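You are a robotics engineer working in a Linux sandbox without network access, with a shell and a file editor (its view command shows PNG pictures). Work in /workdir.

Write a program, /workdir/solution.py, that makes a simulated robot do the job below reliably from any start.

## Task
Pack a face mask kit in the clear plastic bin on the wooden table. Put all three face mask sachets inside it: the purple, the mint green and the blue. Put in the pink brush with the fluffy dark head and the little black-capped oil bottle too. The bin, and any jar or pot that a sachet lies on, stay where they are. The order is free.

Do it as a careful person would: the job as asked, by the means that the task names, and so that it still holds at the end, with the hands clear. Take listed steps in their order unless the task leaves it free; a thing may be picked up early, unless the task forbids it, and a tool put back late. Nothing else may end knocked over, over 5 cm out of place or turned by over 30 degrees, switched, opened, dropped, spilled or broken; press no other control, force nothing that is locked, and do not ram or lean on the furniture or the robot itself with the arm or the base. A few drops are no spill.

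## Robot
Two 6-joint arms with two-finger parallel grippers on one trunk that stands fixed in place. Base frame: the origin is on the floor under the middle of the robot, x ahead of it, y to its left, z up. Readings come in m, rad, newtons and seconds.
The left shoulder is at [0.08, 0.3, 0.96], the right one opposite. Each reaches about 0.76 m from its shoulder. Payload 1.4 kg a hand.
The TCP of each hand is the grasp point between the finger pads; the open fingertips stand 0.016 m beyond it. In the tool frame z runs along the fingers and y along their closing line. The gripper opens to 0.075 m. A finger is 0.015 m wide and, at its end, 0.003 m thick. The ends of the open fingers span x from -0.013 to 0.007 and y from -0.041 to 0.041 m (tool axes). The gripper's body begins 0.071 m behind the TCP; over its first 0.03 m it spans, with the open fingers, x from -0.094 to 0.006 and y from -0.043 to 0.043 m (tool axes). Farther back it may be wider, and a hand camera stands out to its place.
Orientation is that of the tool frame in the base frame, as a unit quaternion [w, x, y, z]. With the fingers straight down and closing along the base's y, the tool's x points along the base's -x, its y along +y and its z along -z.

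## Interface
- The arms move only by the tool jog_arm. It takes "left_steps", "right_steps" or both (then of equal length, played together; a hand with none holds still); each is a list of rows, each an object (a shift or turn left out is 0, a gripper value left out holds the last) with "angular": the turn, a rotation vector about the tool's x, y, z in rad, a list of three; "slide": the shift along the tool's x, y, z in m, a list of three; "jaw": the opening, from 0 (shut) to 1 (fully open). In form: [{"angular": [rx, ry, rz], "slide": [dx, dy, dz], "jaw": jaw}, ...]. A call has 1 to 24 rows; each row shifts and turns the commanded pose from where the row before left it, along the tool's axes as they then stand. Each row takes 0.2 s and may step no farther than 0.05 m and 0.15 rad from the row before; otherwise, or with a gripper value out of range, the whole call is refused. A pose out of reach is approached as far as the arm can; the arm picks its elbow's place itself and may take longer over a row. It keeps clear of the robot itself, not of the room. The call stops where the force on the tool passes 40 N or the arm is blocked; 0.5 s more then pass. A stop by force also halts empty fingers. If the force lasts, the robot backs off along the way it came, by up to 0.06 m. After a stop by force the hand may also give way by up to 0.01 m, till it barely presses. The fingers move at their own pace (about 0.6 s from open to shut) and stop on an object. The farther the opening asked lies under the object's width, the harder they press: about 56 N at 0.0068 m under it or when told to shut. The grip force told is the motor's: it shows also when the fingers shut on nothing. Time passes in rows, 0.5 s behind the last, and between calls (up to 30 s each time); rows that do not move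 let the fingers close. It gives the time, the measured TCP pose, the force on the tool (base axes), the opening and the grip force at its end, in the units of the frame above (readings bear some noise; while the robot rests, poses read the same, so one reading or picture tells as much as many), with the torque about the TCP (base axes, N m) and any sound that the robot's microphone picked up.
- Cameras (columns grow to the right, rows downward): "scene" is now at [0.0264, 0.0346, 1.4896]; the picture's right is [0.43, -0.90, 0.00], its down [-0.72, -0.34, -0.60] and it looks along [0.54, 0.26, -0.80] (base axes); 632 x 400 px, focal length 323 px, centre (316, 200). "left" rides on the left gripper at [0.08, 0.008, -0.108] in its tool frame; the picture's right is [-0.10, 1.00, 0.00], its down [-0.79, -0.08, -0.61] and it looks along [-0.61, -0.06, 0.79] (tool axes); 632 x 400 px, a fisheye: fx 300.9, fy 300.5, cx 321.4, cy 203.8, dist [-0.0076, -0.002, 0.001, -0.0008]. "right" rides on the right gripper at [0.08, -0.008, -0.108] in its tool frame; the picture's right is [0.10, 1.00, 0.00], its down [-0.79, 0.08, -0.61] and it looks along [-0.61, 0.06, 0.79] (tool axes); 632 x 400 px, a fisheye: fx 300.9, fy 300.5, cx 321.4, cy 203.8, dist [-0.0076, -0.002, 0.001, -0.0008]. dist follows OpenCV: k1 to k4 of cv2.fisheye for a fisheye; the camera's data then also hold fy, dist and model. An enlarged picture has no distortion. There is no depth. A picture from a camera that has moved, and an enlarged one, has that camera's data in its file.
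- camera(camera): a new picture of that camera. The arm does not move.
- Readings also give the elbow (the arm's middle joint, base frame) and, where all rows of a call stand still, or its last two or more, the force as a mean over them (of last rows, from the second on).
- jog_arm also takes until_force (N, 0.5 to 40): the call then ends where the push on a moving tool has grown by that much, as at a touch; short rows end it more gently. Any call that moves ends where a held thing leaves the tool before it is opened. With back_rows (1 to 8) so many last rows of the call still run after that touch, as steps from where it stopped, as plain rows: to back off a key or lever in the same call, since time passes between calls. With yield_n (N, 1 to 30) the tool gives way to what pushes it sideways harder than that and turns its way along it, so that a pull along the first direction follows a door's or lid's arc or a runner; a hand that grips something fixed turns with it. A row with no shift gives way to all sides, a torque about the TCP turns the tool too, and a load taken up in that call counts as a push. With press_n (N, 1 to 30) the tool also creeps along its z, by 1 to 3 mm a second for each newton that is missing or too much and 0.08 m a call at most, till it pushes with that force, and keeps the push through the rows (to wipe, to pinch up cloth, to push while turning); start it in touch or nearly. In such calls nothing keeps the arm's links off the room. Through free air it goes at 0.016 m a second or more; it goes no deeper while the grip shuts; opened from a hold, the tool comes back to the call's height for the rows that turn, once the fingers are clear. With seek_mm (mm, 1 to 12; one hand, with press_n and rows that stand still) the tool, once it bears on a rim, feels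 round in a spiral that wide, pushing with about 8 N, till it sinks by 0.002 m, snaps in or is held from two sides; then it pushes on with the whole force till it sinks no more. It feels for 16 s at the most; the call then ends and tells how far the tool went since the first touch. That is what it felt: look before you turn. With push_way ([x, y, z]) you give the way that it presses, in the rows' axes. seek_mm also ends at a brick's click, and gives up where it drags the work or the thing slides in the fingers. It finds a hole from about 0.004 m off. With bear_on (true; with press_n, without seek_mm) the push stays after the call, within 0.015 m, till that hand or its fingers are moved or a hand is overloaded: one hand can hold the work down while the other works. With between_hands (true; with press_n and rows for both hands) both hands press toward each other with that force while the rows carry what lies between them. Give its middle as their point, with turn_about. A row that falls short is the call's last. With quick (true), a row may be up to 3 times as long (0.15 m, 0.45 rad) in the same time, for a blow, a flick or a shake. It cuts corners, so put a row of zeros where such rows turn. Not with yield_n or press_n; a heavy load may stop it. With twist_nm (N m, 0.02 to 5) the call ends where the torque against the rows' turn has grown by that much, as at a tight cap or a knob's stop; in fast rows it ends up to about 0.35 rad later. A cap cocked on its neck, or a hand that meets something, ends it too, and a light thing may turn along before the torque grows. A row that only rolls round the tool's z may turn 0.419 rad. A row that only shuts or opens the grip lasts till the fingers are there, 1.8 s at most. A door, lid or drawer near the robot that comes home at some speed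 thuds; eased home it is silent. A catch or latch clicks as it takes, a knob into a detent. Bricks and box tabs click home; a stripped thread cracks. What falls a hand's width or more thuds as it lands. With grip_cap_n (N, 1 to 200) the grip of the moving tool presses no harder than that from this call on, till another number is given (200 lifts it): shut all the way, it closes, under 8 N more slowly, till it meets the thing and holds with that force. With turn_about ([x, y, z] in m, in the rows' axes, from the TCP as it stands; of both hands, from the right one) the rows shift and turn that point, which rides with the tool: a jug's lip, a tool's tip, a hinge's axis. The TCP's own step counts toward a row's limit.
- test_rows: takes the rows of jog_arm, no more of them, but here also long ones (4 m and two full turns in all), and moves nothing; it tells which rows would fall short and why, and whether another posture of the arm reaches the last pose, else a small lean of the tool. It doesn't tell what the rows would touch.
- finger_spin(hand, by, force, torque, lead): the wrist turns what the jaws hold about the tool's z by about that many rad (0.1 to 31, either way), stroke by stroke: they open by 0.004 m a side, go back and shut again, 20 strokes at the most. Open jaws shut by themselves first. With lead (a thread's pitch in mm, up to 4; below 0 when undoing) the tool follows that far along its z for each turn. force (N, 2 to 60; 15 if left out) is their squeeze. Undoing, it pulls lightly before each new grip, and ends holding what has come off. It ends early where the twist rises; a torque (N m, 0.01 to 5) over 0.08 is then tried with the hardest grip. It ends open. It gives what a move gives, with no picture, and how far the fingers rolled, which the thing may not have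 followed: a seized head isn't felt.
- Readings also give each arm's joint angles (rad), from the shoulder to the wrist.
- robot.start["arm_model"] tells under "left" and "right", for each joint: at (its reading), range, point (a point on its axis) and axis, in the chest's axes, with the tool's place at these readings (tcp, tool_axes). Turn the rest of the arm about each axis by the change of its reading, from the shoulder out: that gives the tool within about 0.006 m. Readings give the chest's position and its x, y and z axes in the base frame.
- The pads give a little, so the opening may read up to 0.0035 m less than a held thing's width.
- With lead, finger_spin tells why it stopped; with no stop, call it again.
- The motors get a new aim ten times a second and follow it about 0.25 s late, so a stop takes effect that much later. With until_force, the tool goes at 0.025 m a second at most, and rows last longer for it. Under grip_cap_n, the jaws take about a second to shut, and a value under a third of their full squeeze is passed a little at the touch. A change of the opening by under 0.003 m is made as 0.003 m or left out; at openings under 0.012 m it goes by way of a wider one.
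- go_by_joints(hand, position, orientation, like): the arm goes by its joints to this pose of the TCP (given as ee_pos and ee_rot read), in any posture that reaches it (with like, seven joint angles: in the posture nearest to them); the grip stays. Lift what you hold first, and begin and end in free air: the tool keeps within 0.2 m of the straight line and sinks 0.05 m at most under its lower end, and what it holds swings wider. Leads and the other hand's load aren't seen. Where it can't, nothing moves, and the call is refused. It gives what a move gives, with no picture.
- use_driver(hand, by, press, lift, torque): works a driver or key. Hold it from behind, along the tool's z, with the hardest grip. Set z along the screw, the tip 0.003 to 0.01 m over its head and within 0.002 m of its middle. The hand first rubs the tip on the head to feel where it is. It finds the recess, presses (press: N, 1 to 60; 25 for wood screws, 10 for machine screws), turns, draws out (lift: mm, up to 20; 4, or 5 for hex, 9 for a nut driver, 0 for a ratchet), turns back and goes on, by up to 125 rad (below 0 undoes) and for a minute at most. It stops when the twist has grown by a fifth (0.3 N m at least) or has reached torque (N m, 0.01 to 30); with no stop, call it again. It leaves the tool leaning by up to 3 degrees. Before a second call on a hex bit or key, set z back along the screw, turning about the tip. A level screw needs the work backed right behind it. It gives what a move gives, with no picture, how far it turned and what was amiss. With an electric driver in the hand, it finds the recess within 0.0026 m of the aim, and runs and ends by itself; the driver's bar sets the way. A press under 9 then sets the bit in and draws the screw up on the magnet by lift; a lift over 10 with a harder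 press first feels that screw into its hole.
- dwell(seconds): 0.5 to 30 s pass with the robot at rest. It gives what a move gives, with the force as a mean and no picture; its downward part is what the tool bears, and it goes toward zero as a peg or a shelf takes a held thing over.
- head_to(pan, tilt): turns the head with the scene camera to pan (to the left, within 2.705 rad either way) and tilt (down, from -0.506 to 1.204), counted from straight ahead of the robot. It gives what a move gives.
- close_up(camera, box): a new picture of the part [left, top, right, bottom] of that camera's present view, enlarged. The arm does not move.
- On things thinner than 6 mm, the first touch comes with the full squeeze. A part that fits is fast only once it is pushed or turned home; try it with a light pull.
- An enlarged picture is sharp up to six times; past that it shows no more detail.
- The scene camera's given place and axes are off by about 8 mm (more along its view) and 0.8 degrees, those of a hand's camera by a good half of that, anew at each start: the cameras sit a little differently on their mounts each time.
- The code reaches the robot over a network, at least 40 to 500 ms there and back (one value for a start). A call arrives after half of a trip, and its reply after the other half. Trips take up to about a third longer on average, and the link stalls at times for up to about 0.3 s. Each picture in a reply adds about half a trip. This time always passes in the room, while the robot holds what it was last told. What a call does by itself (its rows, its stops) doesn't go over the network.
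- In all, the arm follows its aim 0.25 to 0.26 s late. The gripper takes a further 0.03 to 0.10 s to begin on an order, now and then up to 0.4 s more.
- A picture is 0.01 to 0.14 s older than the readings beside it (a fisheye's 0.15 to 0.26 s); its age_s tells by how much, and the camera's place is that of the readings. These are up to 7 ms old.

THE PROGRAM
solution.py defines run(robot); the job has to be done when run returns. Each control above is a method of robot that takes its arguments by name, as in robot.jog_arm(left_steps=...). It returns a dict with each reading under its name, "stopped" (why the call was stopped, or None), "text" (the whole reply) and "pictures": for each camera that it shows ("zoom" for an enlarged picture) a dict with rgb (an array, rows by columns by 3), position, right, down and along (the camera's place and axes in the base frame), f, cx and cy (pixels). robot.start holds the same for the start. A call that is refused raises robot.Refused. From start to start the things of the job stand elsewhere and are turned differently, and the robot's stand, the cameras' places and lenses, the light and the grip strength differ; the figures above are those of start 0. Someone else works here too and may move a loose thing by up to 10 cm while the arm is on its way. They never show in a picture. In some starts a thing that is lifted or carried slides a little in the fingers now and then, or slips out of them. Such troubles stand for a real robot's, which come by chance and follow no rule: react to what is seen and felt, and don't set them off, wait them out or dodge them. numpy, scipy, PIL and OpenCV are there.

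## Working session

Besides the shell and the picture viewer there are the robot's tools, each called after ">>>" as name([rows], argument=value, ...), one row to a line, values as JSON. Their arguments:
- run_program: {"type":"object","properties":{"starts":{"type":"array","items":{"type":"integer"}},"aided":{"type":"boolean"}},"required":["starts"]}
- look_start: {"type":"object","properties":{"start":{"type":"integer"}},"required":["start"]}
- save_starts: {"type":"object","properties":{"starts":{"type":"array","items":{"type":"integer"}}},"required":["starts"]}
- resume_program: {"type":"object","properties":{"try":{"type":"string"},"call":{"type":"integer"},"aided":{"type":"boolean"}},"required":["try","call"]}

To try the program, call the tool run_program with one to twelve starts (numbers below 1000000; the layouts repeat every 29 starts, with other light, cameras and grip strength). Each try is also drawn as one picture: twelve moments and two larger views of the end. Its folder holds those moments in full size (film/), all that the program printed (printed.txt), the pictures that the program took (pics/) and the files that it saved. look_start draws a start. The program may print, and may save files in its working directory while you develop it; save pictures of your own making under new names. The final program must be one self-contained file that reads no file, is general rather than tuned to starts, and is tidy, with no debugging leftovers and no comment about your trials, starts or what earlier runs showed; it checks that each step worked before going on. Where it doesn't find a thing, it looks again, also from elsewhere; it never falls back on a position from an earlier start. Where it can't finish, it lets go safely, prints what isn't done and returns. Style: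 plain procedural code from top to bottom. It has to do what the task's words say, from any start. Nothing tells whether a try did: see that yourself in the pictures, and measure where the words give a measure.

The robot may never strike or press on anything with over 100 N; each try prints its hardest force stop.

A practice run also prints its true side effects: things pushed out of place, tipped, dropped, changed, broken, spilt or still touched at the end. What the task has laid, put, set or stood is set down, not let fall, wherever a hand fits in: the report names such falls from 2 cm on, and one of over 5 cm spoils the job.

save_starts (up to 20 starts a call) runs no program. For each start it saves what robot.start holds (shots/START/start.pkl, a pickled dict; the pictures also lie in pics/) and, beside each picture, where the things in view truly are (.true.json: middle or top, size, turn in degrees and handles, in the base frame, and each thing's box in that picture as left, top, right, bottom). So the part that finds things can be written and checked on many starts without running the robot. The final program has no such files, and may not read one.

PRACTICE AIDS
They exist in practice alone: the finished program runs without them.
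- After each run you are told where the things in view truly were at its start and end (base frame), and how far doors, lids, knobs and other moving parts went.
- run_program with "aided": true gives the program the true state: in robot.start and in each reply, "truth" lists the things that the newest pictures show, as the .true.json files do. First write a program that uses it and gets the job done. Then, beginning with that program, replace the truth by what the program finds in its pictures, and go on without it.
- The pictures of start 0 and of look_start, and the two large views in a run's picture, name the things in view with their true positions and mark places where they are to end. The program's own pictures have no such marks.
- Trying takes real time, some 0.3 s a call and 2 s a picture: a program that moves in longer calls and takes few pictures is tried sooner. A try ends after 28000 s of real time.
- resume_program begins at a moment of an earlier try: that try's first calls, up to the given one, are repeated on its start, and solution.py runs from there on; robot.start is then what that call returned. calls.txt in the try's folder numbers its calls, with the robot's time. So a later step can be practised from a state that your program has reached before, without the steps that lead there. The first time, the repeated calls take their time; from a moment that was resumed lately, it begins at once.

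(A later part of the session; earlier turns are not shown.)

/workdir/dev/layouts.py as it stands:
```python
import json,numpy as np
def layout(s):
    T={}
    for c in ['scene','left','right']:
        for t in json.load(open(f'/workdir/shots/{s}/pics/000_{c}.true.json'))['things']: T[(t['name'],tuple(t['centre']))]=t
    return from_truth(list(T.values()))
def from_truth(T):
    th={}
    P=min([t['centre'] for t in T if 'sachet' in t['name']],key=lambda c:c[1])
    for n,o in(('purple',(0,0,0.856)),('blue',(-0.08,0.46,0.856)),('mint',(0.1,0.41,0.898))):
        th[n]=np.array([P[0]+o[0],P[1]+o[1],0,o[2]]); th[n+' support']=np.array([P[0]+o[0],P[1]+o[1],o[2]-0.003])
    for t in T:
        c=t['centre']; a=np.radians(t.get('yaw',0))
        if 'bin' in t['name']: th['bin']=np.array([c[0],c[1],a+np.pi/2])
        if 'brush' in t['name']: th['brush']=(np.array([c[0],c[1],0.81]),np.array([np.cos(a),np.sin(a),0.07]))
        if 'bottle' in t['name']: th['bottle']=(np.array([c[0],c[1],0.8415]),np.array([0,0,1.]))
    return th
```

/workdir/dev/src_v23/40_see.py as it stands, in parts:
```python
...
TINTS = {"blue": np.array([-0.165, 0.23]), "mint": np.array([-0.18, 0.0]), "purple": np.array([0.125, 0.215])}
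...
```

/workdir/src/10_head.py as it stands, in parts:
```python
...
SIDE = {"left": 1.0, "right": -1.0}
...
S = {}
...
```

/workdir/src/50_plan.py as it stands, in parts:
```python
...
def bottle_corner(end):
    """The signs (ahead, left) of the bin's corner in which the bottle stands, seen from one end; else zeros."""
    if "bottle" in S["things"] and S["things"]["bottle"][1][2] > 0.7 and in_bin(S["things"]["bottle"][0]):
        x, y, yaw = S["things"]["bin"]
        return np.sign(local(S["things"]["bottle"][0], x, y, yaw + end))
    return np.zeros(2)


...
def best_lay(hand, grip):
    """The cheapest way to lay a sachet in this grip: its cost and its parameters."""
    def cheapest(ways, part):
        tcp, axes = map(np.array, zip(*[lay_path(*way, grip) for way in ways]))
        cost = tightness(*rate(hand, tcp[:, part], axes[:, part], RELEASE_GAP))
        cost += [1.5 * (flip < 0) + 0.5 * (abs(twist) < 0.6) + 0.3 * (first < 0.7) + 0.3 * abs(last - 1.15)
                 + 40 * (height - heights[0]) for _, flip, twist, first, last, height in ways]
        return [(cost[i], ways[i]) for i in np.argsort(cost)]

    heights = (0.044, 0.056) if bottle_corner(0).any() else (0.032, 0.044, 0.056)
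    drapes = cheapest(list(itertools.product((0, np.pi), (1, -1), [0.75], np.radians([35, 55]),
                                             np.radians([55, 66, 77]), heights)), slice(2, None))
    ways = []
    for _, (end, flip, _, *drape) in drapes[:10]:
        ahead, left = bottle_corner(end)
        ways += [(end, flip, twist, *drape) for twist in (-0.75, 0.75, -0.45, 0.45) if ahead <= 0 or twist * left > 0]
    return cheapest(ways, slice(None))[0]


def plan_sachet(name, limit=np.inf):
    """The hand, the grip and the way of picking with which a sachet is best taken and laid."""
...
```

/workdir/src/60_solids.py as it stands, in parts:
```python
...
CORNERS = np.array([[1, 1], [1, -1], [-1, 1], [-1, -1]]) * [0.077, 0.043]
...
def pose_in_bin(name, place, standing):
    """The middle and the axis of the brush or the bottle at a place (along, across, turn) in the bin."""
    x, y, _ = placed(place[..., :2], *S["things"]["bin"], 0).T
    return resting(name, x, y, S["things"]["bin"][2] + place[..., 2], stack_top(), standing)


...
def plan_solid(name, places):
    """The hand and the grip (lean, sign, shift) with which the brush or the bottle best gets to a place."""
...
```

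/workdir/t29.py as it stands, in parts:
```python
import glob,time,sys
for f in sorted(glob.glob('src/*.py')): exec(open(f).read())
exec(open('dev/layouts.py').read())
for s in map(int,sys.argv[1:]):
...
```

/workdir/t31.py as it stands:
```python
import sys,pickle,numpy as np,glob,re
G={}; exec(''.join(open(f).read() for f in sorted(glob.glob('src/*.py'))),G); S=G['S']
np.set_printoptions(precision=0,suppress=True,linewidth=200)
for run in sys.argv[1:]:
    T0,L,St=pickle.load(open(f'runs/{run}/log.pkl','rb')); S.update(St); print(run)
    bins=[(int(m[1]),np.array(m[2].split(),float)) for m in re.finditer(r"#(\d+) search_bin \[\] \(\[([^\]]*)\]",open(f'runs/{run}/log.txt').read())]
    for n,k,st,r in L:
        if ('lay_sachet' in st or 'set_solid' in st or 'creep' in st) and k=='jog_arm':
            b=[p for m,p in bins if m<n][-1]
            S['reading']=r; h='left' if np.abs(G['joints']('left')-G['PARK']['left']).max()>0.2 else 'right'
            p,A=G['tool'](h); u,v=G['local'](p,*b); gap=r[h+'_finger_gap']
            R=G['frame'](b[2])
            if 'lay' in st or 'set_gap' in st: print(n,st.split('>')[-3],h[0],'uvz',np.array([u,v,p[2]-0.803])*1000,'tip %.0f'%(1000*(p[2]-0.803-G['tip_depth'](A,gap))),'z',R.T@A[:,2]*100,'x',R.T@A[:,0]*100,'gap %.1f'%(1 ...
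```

View /workdir/m1.png

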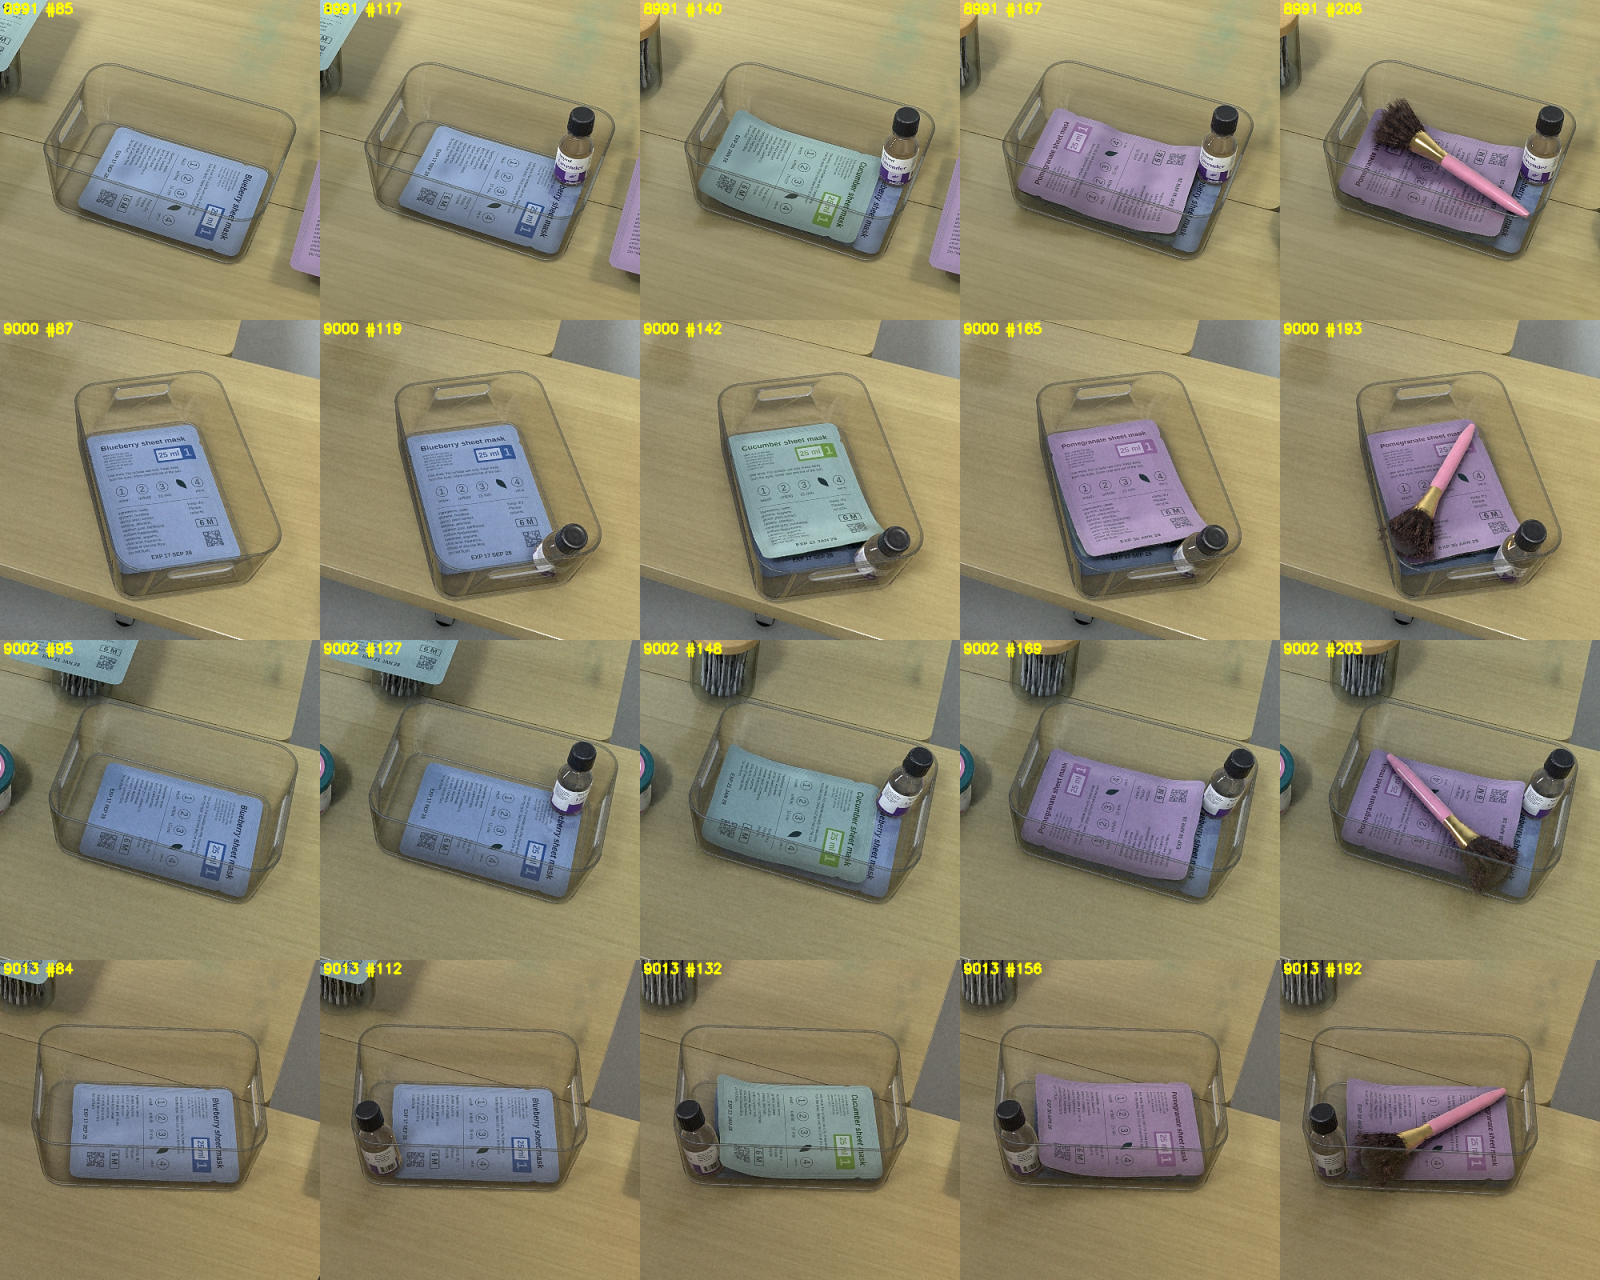

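View /workdir/m2.png

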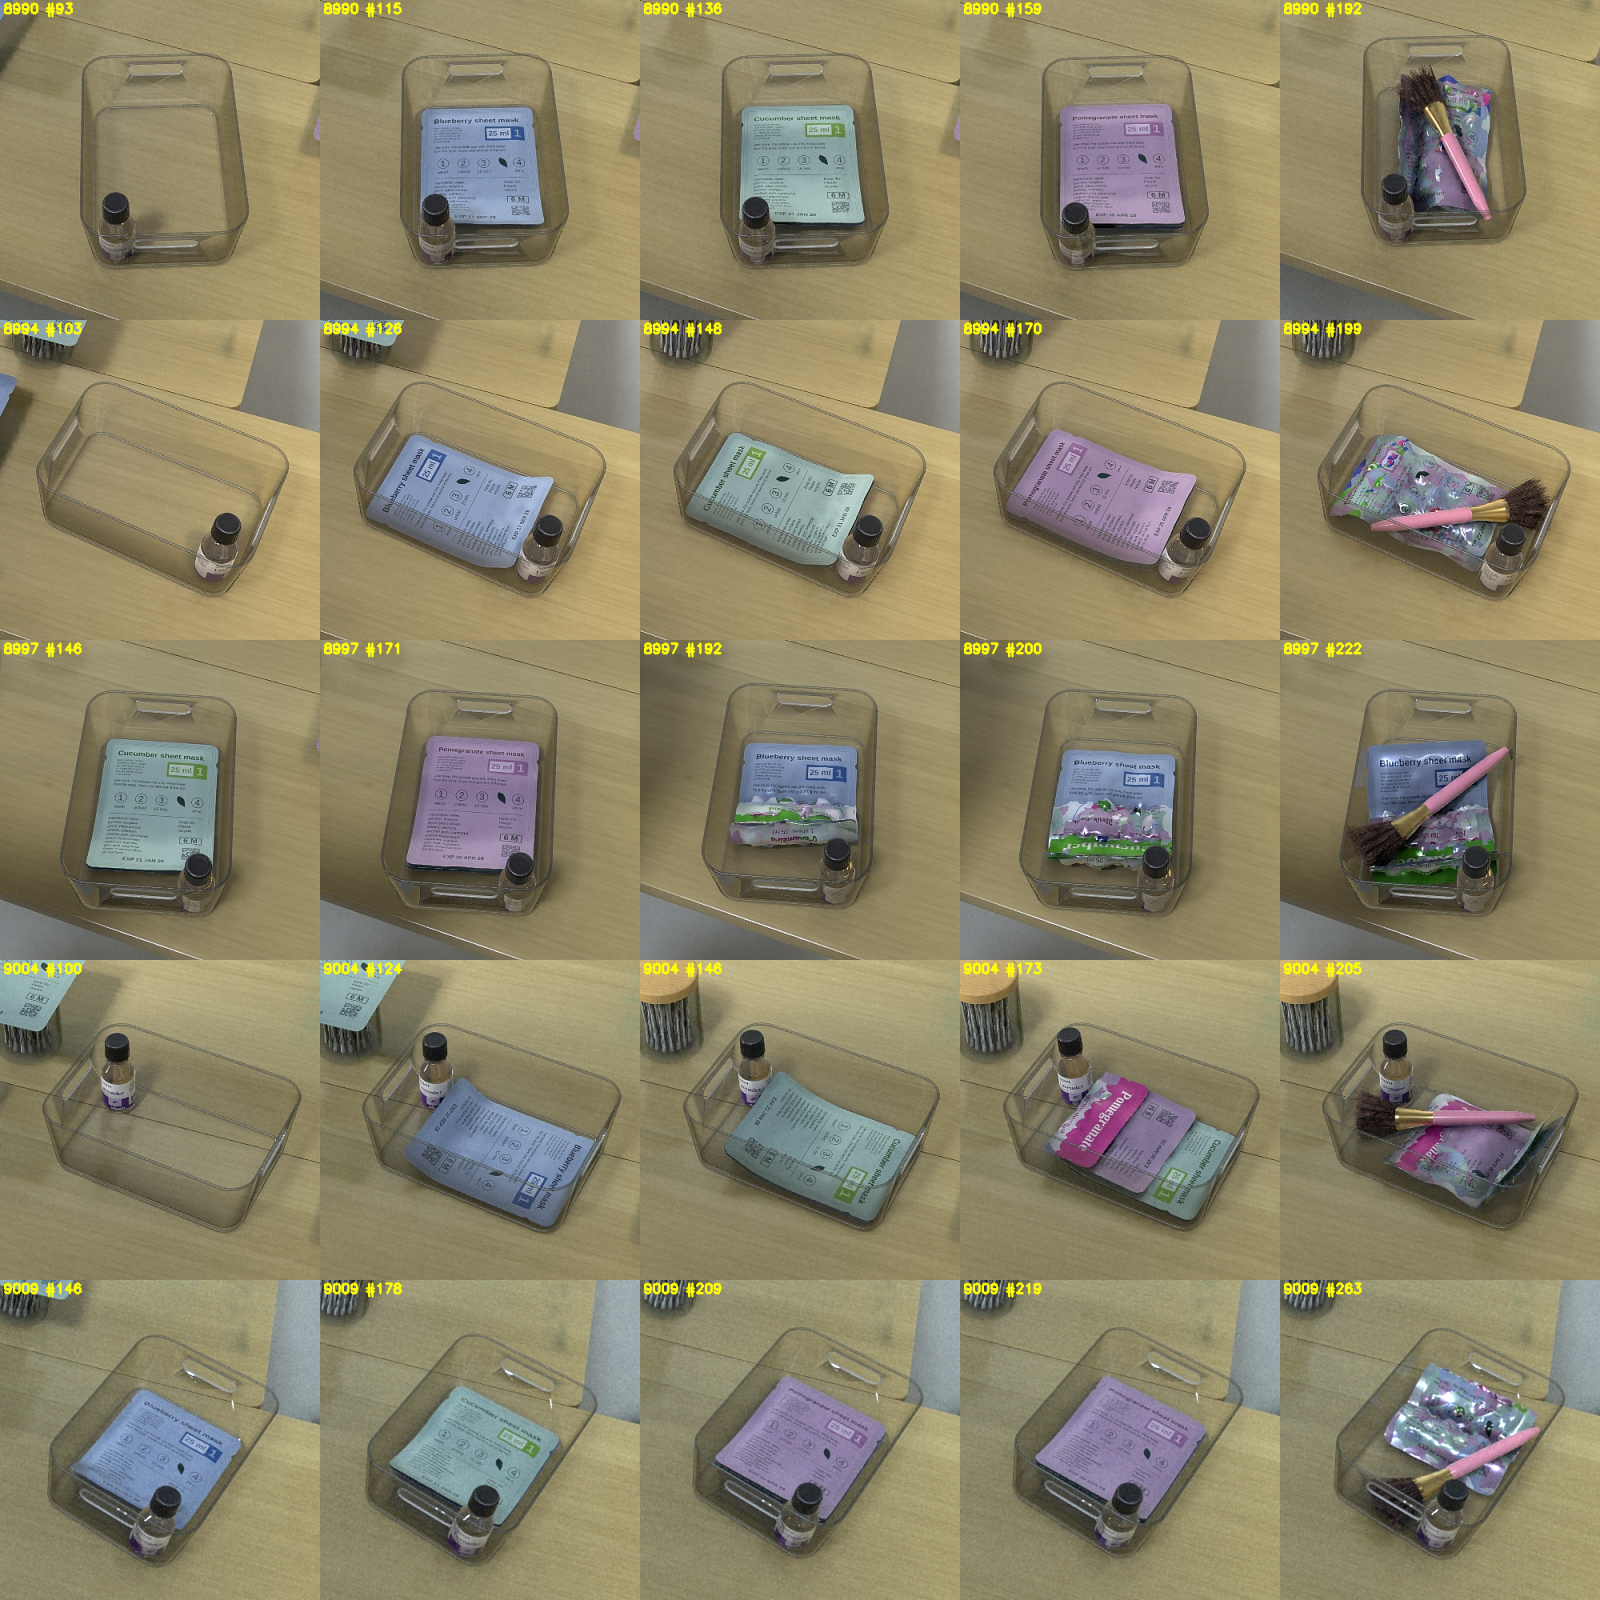

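```bash
cd /workdir && python3 t31.py 025_start8991 025_start9004 025_start9002 025_start8997 | grep -v "swing" | cut -c1-150; grep -h "plan_s" runs/025_start8991/log.txt runs/025_start9004/log.txt
```

```text
025_start8991
75 straight l uvz [-13.  44. 183.] tip 167 z [ -3. -70. -71.] x [-80.  44. -41.] gap 1.9 [ 1. -1.  1.] bin [631. 148.  87.]
76 straight l uvz [-22.  19. 136.] tip 120 z [-50. -50. -71.] x [-29.  87. -40.] gap 1.9 [-11.   1.  -3.] bin [631. 148.  87.]
77 straight l uvz [50. 13. 52.] tip 34 z [-21. -50. -84.] x [-11.  87. -49.] gap 1.9 [-6.  2.  1.] bin [631. 148.  87.]
78 straight l uvz [48. 18. 41.] tip 23 z [-19. -49. -85.] x [-11.  87. -48.] gap 1.9 [2. 0. 1.] bin [631. 148.  87.]
79 straight l uvz [47. 18. 41.] tip 23 z [-19. -49. -85.] x [-11.  87. -48.] gap 1.9 [ 0.  1. -0.] bin [631. 148.  87.]
80 straight l uvz [48. 17. 44.] tip 26 z [-19. -49. -85.] x [-11.  87. -48.] gap 1.9 [-1. -0. -2.] bin [631. 148.  87.]
81 lay_sachet l uvz [48. 17. 45.] tip 25 z [-19. -50. -85.] x [-12.  87. -48.] gap 15.8 [ 7. -1.  0.] bin [631. 148.  87.]
82 straight l uvz [ 51.  17. 108.] tip 89 z [-19. -50. -85.] x [-12.  87. -48.] gap 15.8 [-9.  0. -4.] bin [631. 148.  87.]
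113 set_solid_down l uvz [-73. -40.  77.] tip 62 z [ -1. -83. -56.] x [ -0.  56. -83.] gap 30.7 [-0. -0.  2.] bin [631. 148.  87.]
130 straight l uvz [ -4.  35. 181.] tip 164 z [ -2. -70. -72.] x [-80.  44. -41.] gap 1.9 [ 3. -2.  1.] bin [631. 147.  87.]
131 straight l uvz [ -5.   4. 145.] tip 128 z [-50. -51. -70.] x [-29.  86. -42.] gap 1.9 [-7.  0. -2.] bin [631. 147.  87.]
132 straight l uvz [61.  1. 68.] tip 50 z [-20. -51. -84.] x [-11.  86. -49.] gap 1.9 [ 6. -1.  2.] bin [631. 147.  87.]
133 straight l uvz [59.  5. 57.] tip 39 z [-20. -49. -85.] x [-11.  87. -48.] gap 1.9 [ 2. -0.  1.] bin [631. 147.  87.]
134 straight l uvz [59.  4. 56.] tip 38 z [-19. -50. -84.] x [-11.  87. -49.] gap 1.9 [ 9. -0. -0.] bin [631. 147.  87.]
135 straight l uvz [58.  6. 57.] tip 39 z [-19. -49. -85.] x [-11.  87. -48.] gap 1.9 [-0. -1. -2.] bin [631. 147.  87.]
136 lay_sachet l uvz [58.  7. 57.] tip 38 z [-19. -49. -85.] x [-11.  87. -47.] gap 15.8 [-3.  1. -1.] bin [631. 147.  87.]
137 straight l uvz [ 61.   5. 108.] tip 89 z [-19. -50. -85.] x [-11.  87. -48.] gap 15.8 [-1. -1. -3.] bin [631. 147.  87.]
157 straight l uvz [  5.  33. 183.] tip 168 z [-18. -79. -58.] x [ 78.  25. -58.] gap 1.9 [ 4. -1.  3.] bin [630. 147.  87.]
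158 straight l uvz [ 35.   2. 146.] tip 131 z [ 40. -72. -57.] x [ 41.  70. -59.] gap 1.9 [-10.   5.  -1.] bin [630. 147.  87.]
159 straight l uvz [-33.  -0.  59.] tip 43 z [ 30. -71. -64.] x [ 28.  71. -65.] gap 1.9 [ 1. -1.  2.] bin [630. 147.  87.]
160 straight l uvz [-36.   4.  44.] tip 27 z [ 28. -70. -65.] x [ 29.  71. -64.] gap 1.9 [ 5. -3. -1.] bin [630. 147.  87.]
161 straight l uvz [-34.   4.  46.] tip 30 z [ 28. -70. -65.] x [ 29.  71. -64.] gap 1.9 [-2.  0. -4.] bin [630. 147.  87.]
162 straight l uvz [-35.   2.  52.] tip 35 z [ 28. -70. -65.] x [ 29.  71. -64.] gap 1.9 [-3.  0. -2.] bin [630. 147.  87.]
163 lay_sachet l uvz [-35.   2.  53.] tip 34 z [ 28. -71. -65.] x [ 29.  71. -65.] gap 15.8 [ 6. -3. -1.] bin [630. 147.  87.]
164 straight l uvz [-36.   5. 105.] tip 85 z [ 30. -70. -65.] x [ 30.  72. -63.] gap 15.8 [ 0.  1. -2.] bin [630. 147.  87.]
201 set_solid_down l uvz [ 3.  1. 41.] tip 18 z [-40. -36. -84.] x [ 87. -45. -22.] gap 25.0 [-1.  0.  1.] bin [630. 147.  87.]
025_start9004
96 set_solid_down l uvz [ 74. -41.  73.] tip 58 z [  1. -82. -57.] x [  0.  57. -82.] gap 31.4 [ 0. -0.  1.] bin [595. 204.  82.]
114 straight l uvz [-12.  41. 190.] tip 173 z [ -2. -71. -71.] x [-80.  44. -41.] gap 1.9 [0. 1. 2.] bin [595. 204.  82.]
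115 straight l uvz [-39.  16. 136.] tip 120 z [-50. -50. -70.] x [-29.  87. -41.] gap 1.9 [-5. -0. -0.] bin [595. 204.  82.]
116 straight l uvz [33. 14. 52.] tip 35 z [-37. -50. -78.] x [-20.  86. -46.] gap 1.9 [ 1. -1.  1.] bin [595. 204.  82.]
117 straight l uvz [36. 16. 43.] tip 25 z [-34. -50. -80.] x [-20.  87. -45.] gap 1.9 [-1. -0.  1.] bin [595. 204.  82.]
118 straight l uvz [34. 17. 40.] tip 22 z [-35. -50. -80.] x [-20.  87. -45.] gap 1.9 [ 6.  0. -0.] bin [595. 204.  82.]
119 straight l uvz [36. 18. 41.] tip 23 z [-35. -49. -80.] x [-21.  87. -45.] gap 1.9 [-6. -0. -2.] bin [595. 204.  82.]
120 lay_sachet l uvz [34. 17. 41.] tip 21 z [-35. -50. -79.] x [-20.  87. -45.] gap 15.9 [ 5. -2. -0.] bin [595. 204.  82.]
121 straight l uvz [ 38.  17. 108.] tip 87 z [-35. -49. -80.] x [-21.  87. -44.] gap 15.9 [ 0. -0. -2.] bin [595. 204.  82.]
139 straight l uvz [ -4.  36. 183.] tip 166 z [ -2. -69. -72.] x [-80.  45. -40.] gap 1.9 [ 0. -1.  2.] bin [594. 205.  82.]
140 straight l uvz [-35.   3. 142.] tip 126 z [-50. -51. -70.] x [-29.  86. -42.] gap 1.9 [-11.   0.  -2.] bin [594. 205.  82.]
141 straight l uvz [36.  4. 52.] tip 35 z [-20. -50. -84.] x [-12.  87. -49.] gap 1.9 [2. 1. 2.] bin [594. 205.  82.]
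142 lay_sachet l uvz [36.  4. 52.] tip 33 z [-20. -50. -84.] x [-12.  86. -49.] gap 15.9 [ 1. -0.  1.] bin [594. 205.  82.]
143 straight l uvz [ 39.   4. 101.] tip 81 z [-19. -48. -85.] x [-11.  87. -47.] gap 15.9 [-2.  0. -2.] bin [594. 205.  82.]
163 straight l uvz [ 13.  46. 185.] tip 168 z [  3. -70. -72.] x [ 80.  45. -40.] gap 1.9 [-0.  0.  1.] bin [594. 204.  82.]
164 straight l uvz [  6.  13. 151.] tip 135 z [ 50. -52. -70.] x [ 29.  85. -43.] gap 1.9 [-4.  2.  3.] bin [594. 204.  82.]
165 straight l uvz [-62.  24.  52.] tip 35 z [ 21. -48. -85.] x [ 12.  88. -46.] gap 1.9 [ 9. -5. -1.] bin [594. 204.  82.]
166 straight l uvz [-57.  21.  56.] tip 38 z [ 20. -48. -85.] x [ 11.  88. -47.] gap 1.9 [-3.  0. -1.] bin [594. 204.  82.]
167 straight l uvz [-58.  16.  71.] tip 53 z [ 19. -50. -84.] x [ 11.  86. -49.] gap 1.9 [-3.  1. -1.] bin [594. 204.  82.]
168 straight l uvz [-58.  17.  68.] tip 50 z [ 19. -50. -84.] x [ 11.  86. -49.] gap 1.9 [10. -5.  0.] bin [594. 204.  82.]
169 lay_sachet l uvz [-58.  16.  68.] tip 48 z [ 19. -50. -84.] x [ 11.  86. -49.] gap 15.9 [ 4. -2. -1.] bin [594. 204.  82.]
170 straight l uvz [-63.  18. 109.] tip 89 z [ 19. -50. -85.] x [ 11.  87. -49.] gap 15.9 [-2.  2. -3.] bin [594. 204.  82.]
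201 set_solid_down l uvz [  2. -10.  40.] tip 18 z [ -9. -53. -84.] x [ 95.  21. -23.] gap 25.2 [-2.  0.  1.] bin [594. 204.  82.]
025_start9002
87 straight l uvz [ -2.  33. 185.] tip 169 z [ -2. -70. -71.] x [-80.  44. -41.] gap 2.0 [ 1. -1.  2.] bin [506.  56.  90.]
88 straight l uvz [-21.  -1. 138.] tip 122 z [-50. -51. -70.] x [-30.  86. -41.] gap 2.0 [-5.  2.  0.] bin [506.  56.  90.]
89 straight l uvz [47. -2. 51.] tip 33 z [-20. -51. -84.] x [-11.  86. -49.] gap 2.0 [-2.  1.  0.] bin [506.  56.  90.]
90 straight l uvz [48. -1. 48.] tip 30 z [-20. -51. -84.] x [-11.  86. -49.] gap 2.0 [-2.  0.  0.] bin [506.  56.  90.]
91 lay_sachet l uvz [47. -1. 47.] tip 28 z [-19. -51. -84.] x [-11.  86. -50.] gap 16.0 [-0.  0.  0.] bin [506.  56.  90.]
92 straight l uvz [54.  4. 96.] tip 77 z [-18. -49. -85.] x [-11.  87. -48.] gap 16.0 [-0. -1. -2.] bin [506.  56.  90.]
123 set_solid_down r uvz [-77. -44.  76.] tip 59 z [ 65. -18. -74.] x [-72.  18. -67.] gap 30.6 [-3. -0.  0.] bin [506.  55.  90.]
141 straight l uvz [  8.  22. 182.] tip 165 z [-22. -56. -80.] x [-77.  60. -21.] gap 2.0 [-3.  1. -1.] bin [506.  55.  90.]
142 straight l uvz [ -5. -13. 145.] tip 129 z [-55. -28. -79.] x [-15.  96. -23.] gap 2.0 [-7.  2. -2.] bin [506.  55.  90.]
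143 straight l uvz [ 59. -15.  65.] tip 48 z [-23. -27. -94.] x [ -6.  96. -26.] gap 2.0 [-2.  1.  1.] bin [506.  55.  90.]
144 lay_sachet l uvz [ 60. -14.  63.] tip 44 z [-22. -26. -94.] x [ -6.  96. -26.] gap 16.0 [-3.  2.  0.] bin [506.  55.  90.]
145 straight l uvz [ 63. -11.  98.] tip 79 z [-21. -24. -95.] x [ -6.  97. -23.] gap 16.0 [ 0. -1. -1.] bin [506.  55.  90.]
162 straight r uvz [ 14.  43. 181.] tip 164 z [ 22. -56. -80.] x [ 76.  61. -21.] gap 2.0 [4. 4. 2.] bin [505.  56.  90.]
163 straight r uvz [ 36.  18. 151.] tip 135 z [ 57. -27. -78.] x [ 15.  96. -22.] gap 2.0 [-11.  -6.  -3.] bin [505.  56.  90.]
164 straight r uvz [-33.  16.  56.] tip 39 z [ 22. -26. -94.] x [  6.  97. -25.] gap 2.0 [-9. -7. -2.] bin [505.  56.  90.]
165 lay_sachet r uvz [-34.  14.  56.] tip 37 z [ 23. -26. -94.] x [  6.  97. -25.] gap 16.0 [-2. -2.  0.] bin [505.  56.  90.]
166 straight r uvz [-40.  19. 100.] tip 81 z [ 20. -24. -95.] x [  6.  97. -23.] gap 16.0 [-3. -2. -2.] bin [505.  56.  90.]
198 set_solid_down l uvz [ 6. -2. 38.] tip 17 z [-35.  -9. -93.] x [ 80. -54. -25.] gap 25.2 [-0.  0.  1.] bin [505.  56.  90.]
025_start8997
92 set_solid_down l uvz [-78. -45.  70.] tip 53 z [ 25.   6. -97.] x [-93. -25. -26.] gap 30.7 [-0.  1.  3.] bin [386. 175.  16.]
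111 straight l uvz [ 12.  43. 183.] tip 166 z [ 23. -56. -79.] x [ 77.  61. -21.] gap 1.9 [-1.  0.  1.] bin [386. 175.  16.]
112 straight l uvz [ 33.  22. 134.] tip 118 z [ 55. -25. -80.] x [ 15.  97. -21.] gap 1.9 [-2.  2. -0.] bin [386. 175.  16.]
113 straight l uvz [-33.  17.  48.] tip 30 z [ 23. -24. -94.] x [  6.  97. -24.] gap 1.9 [-4.  1. -0.] bin [386. 175.  16.]
114 lay_sachet l uvz [-33.  16.  48.] tip 29 z [ 23. -25. -94.] x [  6.  97. -24.] gap 15.8 [-3.  1.  0.] bin [386. 175.  16.]
115 straight l uvz [-39.  20. 107.] tip 88 z [ 21. -25. -94.] x [  6.  97. -24.] gap 15.8 [ 0.  1. -2.] bin [386. 175.  16.]
139 straight l uvz [  0.  32. 187.] tip 172 z [ 42. -40. -81.] x [68. 73. -0.] gap 1.9 [ 1. -2.  4.] bin [388. 175.  16.]
140 straight l uvz [ 32.   1. 141.] tip 126 z [ 58.  -1. -82.] x [  1. 100.  -0.] gap 1.9 [-3.  4. -2.] bin [388. 175.  16.]
141 straight l uvz [-26.  -0.  64.] tip 48 z [ 24.   0. -97.] x [ -1. 100.   0.] gap 1.9 [-3.  3.  0.] bin [388. 175.  16.]
142 lay_sachet l uvz [-27.   1.  64.] tip 45 z [ 23.   0. -97.] x [ -1. 100.   0.] gap 15.8 [-3.  2. -1.] bin [388. 175.  16.]
143 straight l uvz [-32.   2. 106.] tip 88 z [ 21.   1. -98.] x [ -0. 100.   1.] gap 15.8 [ 0.  0. -2.] bin [388. 175.  16.]
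161 straight r uvz [ -0. -28. 174.] tip 158 z [ 21.  56. -80.] x [ 77. -60. -22.] gap 1.4 [4. 5. 2.] bin [388. 175.  16.]
162 straight r uvz [ 31.   3. 155.] tip 138 z [ 56.  28. -78.] x [ 17. -96. -23.] gap 1.4 [-1. -5. -1.] bin [388. 175.  16.]
163 straight r uvz [-32.   7.  61.] tip 44 z [ 40.  27. -88.] x [ 11. -96. -24.] gap 1.4 [ 0. -1.  3.] bin [388. 175.  16.]
164 straight r uvz [-36.   5.  50.] tip 33 z [ 38.  26. -89.] x [ 10. -96. -24.] gap 1.4 [-3. -4.  1.] bin [388. 175.  16.]
165 straight r uvz [-36.   5.  50.] tip 33 z [ 38.  26. -89.] x [ 10. -96. -24.] gap 1.4 [-2. -2.  0.] bin [388. 175.  16.]
166 straight r uvz [-35.   4.  51.] tip 34 z [ 39.  26. -89.] x [ 11. -97. -24.] gap 1.4 [ 2.  6. -0.] bin [388. 175.  16.]
167 lay_sachet r uvz [-34.   3.  51.] tip 31 z [ 39.  25. -89.] x [ 11. -97. -23.] gap 15.5 [ 0.  2. -0.] bin [388. 175.  16.]
168 straight r uvz [-38.  -3. 103.] tip 83 z [ 39.  24. -89.] x [ 10. -97. -22.] gap 15.5 [-0.  0. -2.] bin [388. 175.  16.]
218 set_solid_down l uvz [-3.  1. 32.] tip 16 z [  -1.    0. -100.] x [-86.  50.   1.] gap 25.3 [-3.  1.  2.] bin [388. 174.  16.]
#63 plan_sachet ['blue'] (1.647, left, (0.5236, -1, -0.015), (0, 0.4363))
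#85 plan_sachet ['mint'] (2.764, left, (0.5236, -1, -0.03), (0, 0.3316))
#85 plan_sachet ['purple'] (3.91, left, (-0.7854, 1, -0.03), (3.142, 0.2269))
#85 plan_sachet ['mint'] (0.842, left, (0.5236, -1, 0), (0, 0.2269))
#85 plan_sachet ['purple'] (2.047, left, (-0.7854, 1, 0), (3.142, 0.2269))
#85 plan_sachet ['mint'] (2.855, left, (-0.7854, 1, -0.015), (0, 0.3316))
#85 plan_sachet ['purple'] (2.85, left, (-0.7854, 1, -0.015), (3.142, 0.2269))
#85 plan_sachet ['mint'] (1.206, left, (0.5236, -1, 0), (0, 0.2269))
#85 plan_sachet ['purple'] (1.358, left, (-0.7854, 1, 0), (3.142, 0.2269))
#85 plan_solid ['bottle'] (4.12, left, (0.9599, 1, 0.033))
#117 plan_sachet ['mint'] (1.187, left, (0.5236, -1, 0), (0, 0.2269))
#141 plan_sachet ['purple'] (1.339, left, (-0.7854, 1, 0), (3.142, 0.2269))
#168 plan_solid ['brush'] (3.074, left, (-0.2618, -1, 0))
#68 plan_sachet ['blue'] (1.659, left, (0.5236, -1, 0), (0, 0.4363))
#68 plan_sachet ['mint'] (1.402, left, (0.5236, -1, 0), (0, 0.3316))
#68 plan_sachet ['purple'] (2.808, left, (-0.5236, 1, 0), (0, 0.2269))
#68 plan_sachet ['blue'] (0.9743, left, (0.5236, -1, 0), (0, 0.4363))
#68 plan_sachet ['mint'] (0.7117, left, (0.5236, -1, 0), (0, 0.2269))
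#68 plan_sachet ['purple'] (1.278, left, (-0.5236, 1, 0.015), (0, 0.2269))
#68 plan_sachet ['blue'] (4.116, left, (0.7854, -1, 0.03), (0, 0.4363))
#68 plan_sachet ['mint'] (2.55, left, (-0.5236, 1, 0.03), (0, 0.3316))
#68 plan_sachet ['purple'] (2.455, left, (-0.5236, 1, 0.03), (0, 0.2269))
#68 plan_sachet ['blue'] (1.504, left, (0.5236, -1, 0), (0, 0.4363))
#68 plan_sachet ['mint'] (0.8044, left, (-0.5236, 1, 0.015), (0, 0.3316))
#68 plan_sachet ['purple'] (0.7096, left, (-0.5236, 1, 0.015), (0, 0.2269))
#68 plan_solid ['bottle'] (4.457, left, (0.9599, 1, 0.033))
#101 plan_sachet ['blue'] (1.06, left, (0.5236, -1, -0.015), (0, 0.4363))
#126 plan_sachet ['mint'] (0.9594, left, (0.5236, -1, 0), (0, 0.2269))
#148 plan_sachet ['purple'] (1.223, left, (-0.5236, 1, 0.015), (0, 0.2269))
#175 plan_solid ['brush'] (2.035, left, (-0.2618, -1, 0))
```

View /workdir/runs/025_start8991/film.png

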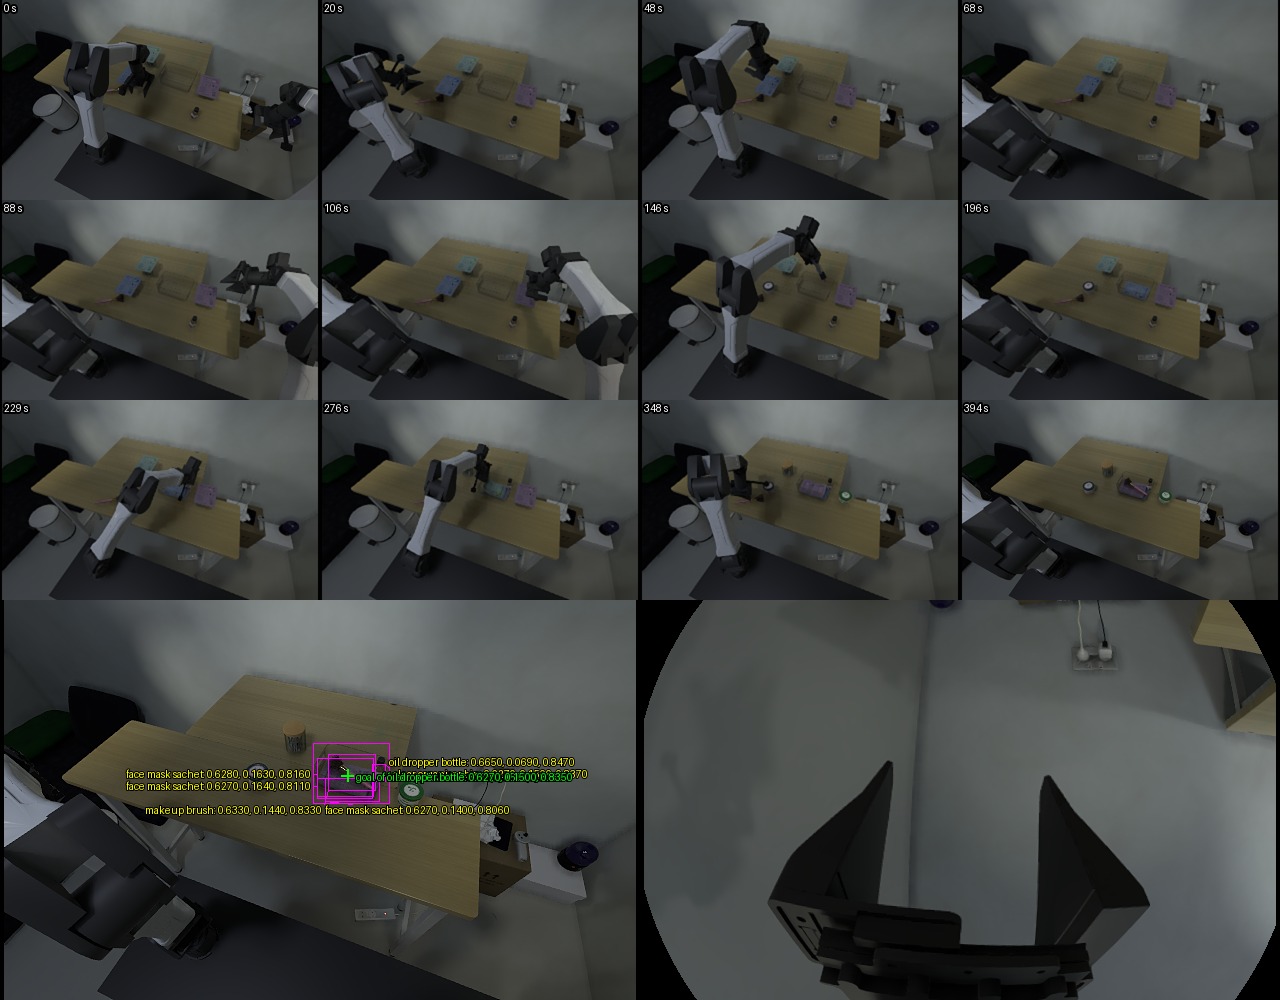

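```bash
cd /workdir && cat > t33.py <<'E'
import glob,time,sys
for f in sorted(glob.glob('src/*.py')):
    s=open(f).read()
    s=s.replace("drapes = cheapest(list(itertools.product((0, np.pi), (1, -1)","drapes = cheapest(list(itertools.product([e for e in (0, np.pi) if bottle_corner(e)[0] <= 0], (1, -1)")
    exec(s)
exec(open('dev/layouts.py').read())
for s in map(int,sys.argv[1:]):
    S.update(things=layout(s),packed=set(),arm_fix={h:np.zeros(15) for h in SIDE}); t=time.time()
    first={n:plan_sachet(n,8.0)[0] for n in TINTS}
    S['packed']={'blue'}
    T=np.zeros((3,4)); B=[]
    pose=S['things']['bottle']
    for j,c in enumerate(CORNERS):
        S['things']['bottle']=pose
        B.append(plan_solid('bottle',[(np.r_[c-i*np.sign(c),t],400*i) for i in (0,0.004) for t in np.radians(range(0,360,15))])[0])
        S['things']['bottle']=pose_in_bin('bottle',np.r_[c,0],True)
        T[:,j]=[plan_sachet(n,8.0)[0] for n in TINTS]
    o=f'{s:2d} first '+' '.join('%.1f'%v for v in first.values())
    for i,n in enumerate(TINTS):
        tot=first[n]+T.sum(0)-T[i]+B; j=tot.argmin()
        o+=f' | {n} {tot[j]:.1f} c{j} b{B[j]:.1f} '+'/'.join('%.1f'%T[k,j] for k in range(3) if k!=i)
    print(o,'%.0fs'%(time.time()-t),flush=True)
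E
export OMP_NUM_THREADS=1 OPENBLAS_NUM_THREADS=1
nohup python3 t33.py 1 14 13 27 4 12 25 0 2 3 5 6 7 8 9 > o3.txt 2>&1 &
nohup python3 t33.py 15 26 19 10 11 16 17 18 20 21 22 23 24 28 > o4.txt 2>&1 &
sleep 570; cat o3.txt o4.txt
```

```text
 1 first 1.7 1.2 8.0 | blue 8.7 c1 b4.1 0.7/2.1 | mint 8.6 c1 b4.1 1.1/2.1 | purple 14.0 c1 b4.1 1.1/0.7 76s
14 first 1.5 1.2 8.0 | blue 7.0 c0 b4.1 0.7/0.6 | mint 7.9 c3 b2.9 1.3/2.4 | purple 13.5 c3 b2.9 1.3/1.3 62s
13 first 1.7 1.3 8.0 | blue 6.0 c2 b2.5 0.8/1.1 | mint 5.8 c3 b3.2 0.7/0.7 | purple 12.6 c3 b3.2 0.7/0.7 62s
27 first 1.6 1.3 5.8 | blue 6.2 c0 b3.2 0.7/0.6 | mint 6.6 c0 b3.2 1.5/0.6 | purple 11.2 c0 b3.2 1.5/0.7 64s
 4 first 2.0 1.2 2.4 | blue 6.6 c0 b2.6 1.4/0.5 | mint 6.3 c1 b1.9 2.8/0.4 | purple 8.0 c2 b3.2 1.4/0.8 64s
12 first 2.0 1.4 2.5 | blue 6.4 c3 b2.8 1.1/0.5 | mint 5.5 c2 b1.9 1.8/0.4 | purple 7.5 c0 b2.4 1.7/0.9 63s
25 first 1.9 0.8 3.7 | blue 6.2 c1 b2.6 0.6/1.1 | mint 6.0 c1 b2.6 1.5/1.1 | purple 8.1 c0 b2.4 1.6/0.4 86s
 0 first 0.8 0.8 1.5 | blue 3.2 c2 b1.9 0.2/0.4 | mint 3.4 c2 b1.9 0.3/0.4 | purple 3.9 c2 b1.9 0.3/0.2 82s
15 first 0.8 0.8 4.4 | blue 3.9 c1 b2.4 0.6/0.2 | mint 3.6 c1 b2.4 0.3/0.2 | purple 7.4 c3 b2.2 0.6/0.3 39s
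26 first 1.4 1.1 8.0 | blue 4.2 c2 b2.0 0.6/0.2 | mint 5.3 c1 b2.9 0.8/0.5 | purple 12.7 c2 b2.0 2.0/0.6 35s
19 first 1.2 1.4 3.6 | blue 4.1 c3 b1.9 0.8/0.3 | mint 4.6 c3 b1.9 1.0/0.3 | purple 7.2 c3 b1.9 1.0/0.8 63s
10 first 1.1 0.8 1.8 | blue 3.9 c1 b1.9 0.3/0.6 | mint 3.9 c1 b1.9 0.7/0.6 | purple 4.6 c1 b1.9 0.7/0.3 41s
11 first 0.7 0.8 2.1 | blue 3.0 c3 b2.0 0.2/0.1 | mint 3.0 c3 b2.0 0.1/0.1 | purple 4.4 c3 b2.0 0.1/0.2 26s
16 first 1.0 0.8 1.5 | blue 3.9 c1 b1.6 0.8/0.5 | mint 3.7 c1 b1.6 0.8/0.5 | purple 4.0 c3 b1.9 0.4/0.2 33s
17 first 2.3 0.8 2.1 | blue 4.5 c3 b1.5 0.5/0.1 | mint 4.1 c3 b1.5 1.7/0.1 | purple 5.9 c3 b1.5 1.7/0.5 50s
18 first 0.9 0.9 2.1 | blue 4.4 c1 b2.0 0.5/1.0 | mint 4.3 c1 b2.0 0.4/1.0 | purple 5.0 c1 b2.0 0.4/0.5 35s
20 first 1.1 0.8 1.5 | blue 2.9 c2 b1.5 0.2/0.1 | mint 2.8 c2 b1.5 0.5/0.1 | purple 3.7 c2 b1.5 0.5/0.2 64s
21 first 1.9 0.8 1.8 | blue 4.6 c1 b1.9 0.3/0.5 | mint 4.5 c1 b1.9 1.4/0.5 | purple 5.4 c1 b1.9 1.4/0.3 54s
22 first 0.8 0.8 1.5 | blue 2.9 c2 b1.8 0.2/0.1 | mint 3.2 c2 b1.8 0.6/0.1 | purple 4.1 c2 b1.8 0.6/0.2 93s
```

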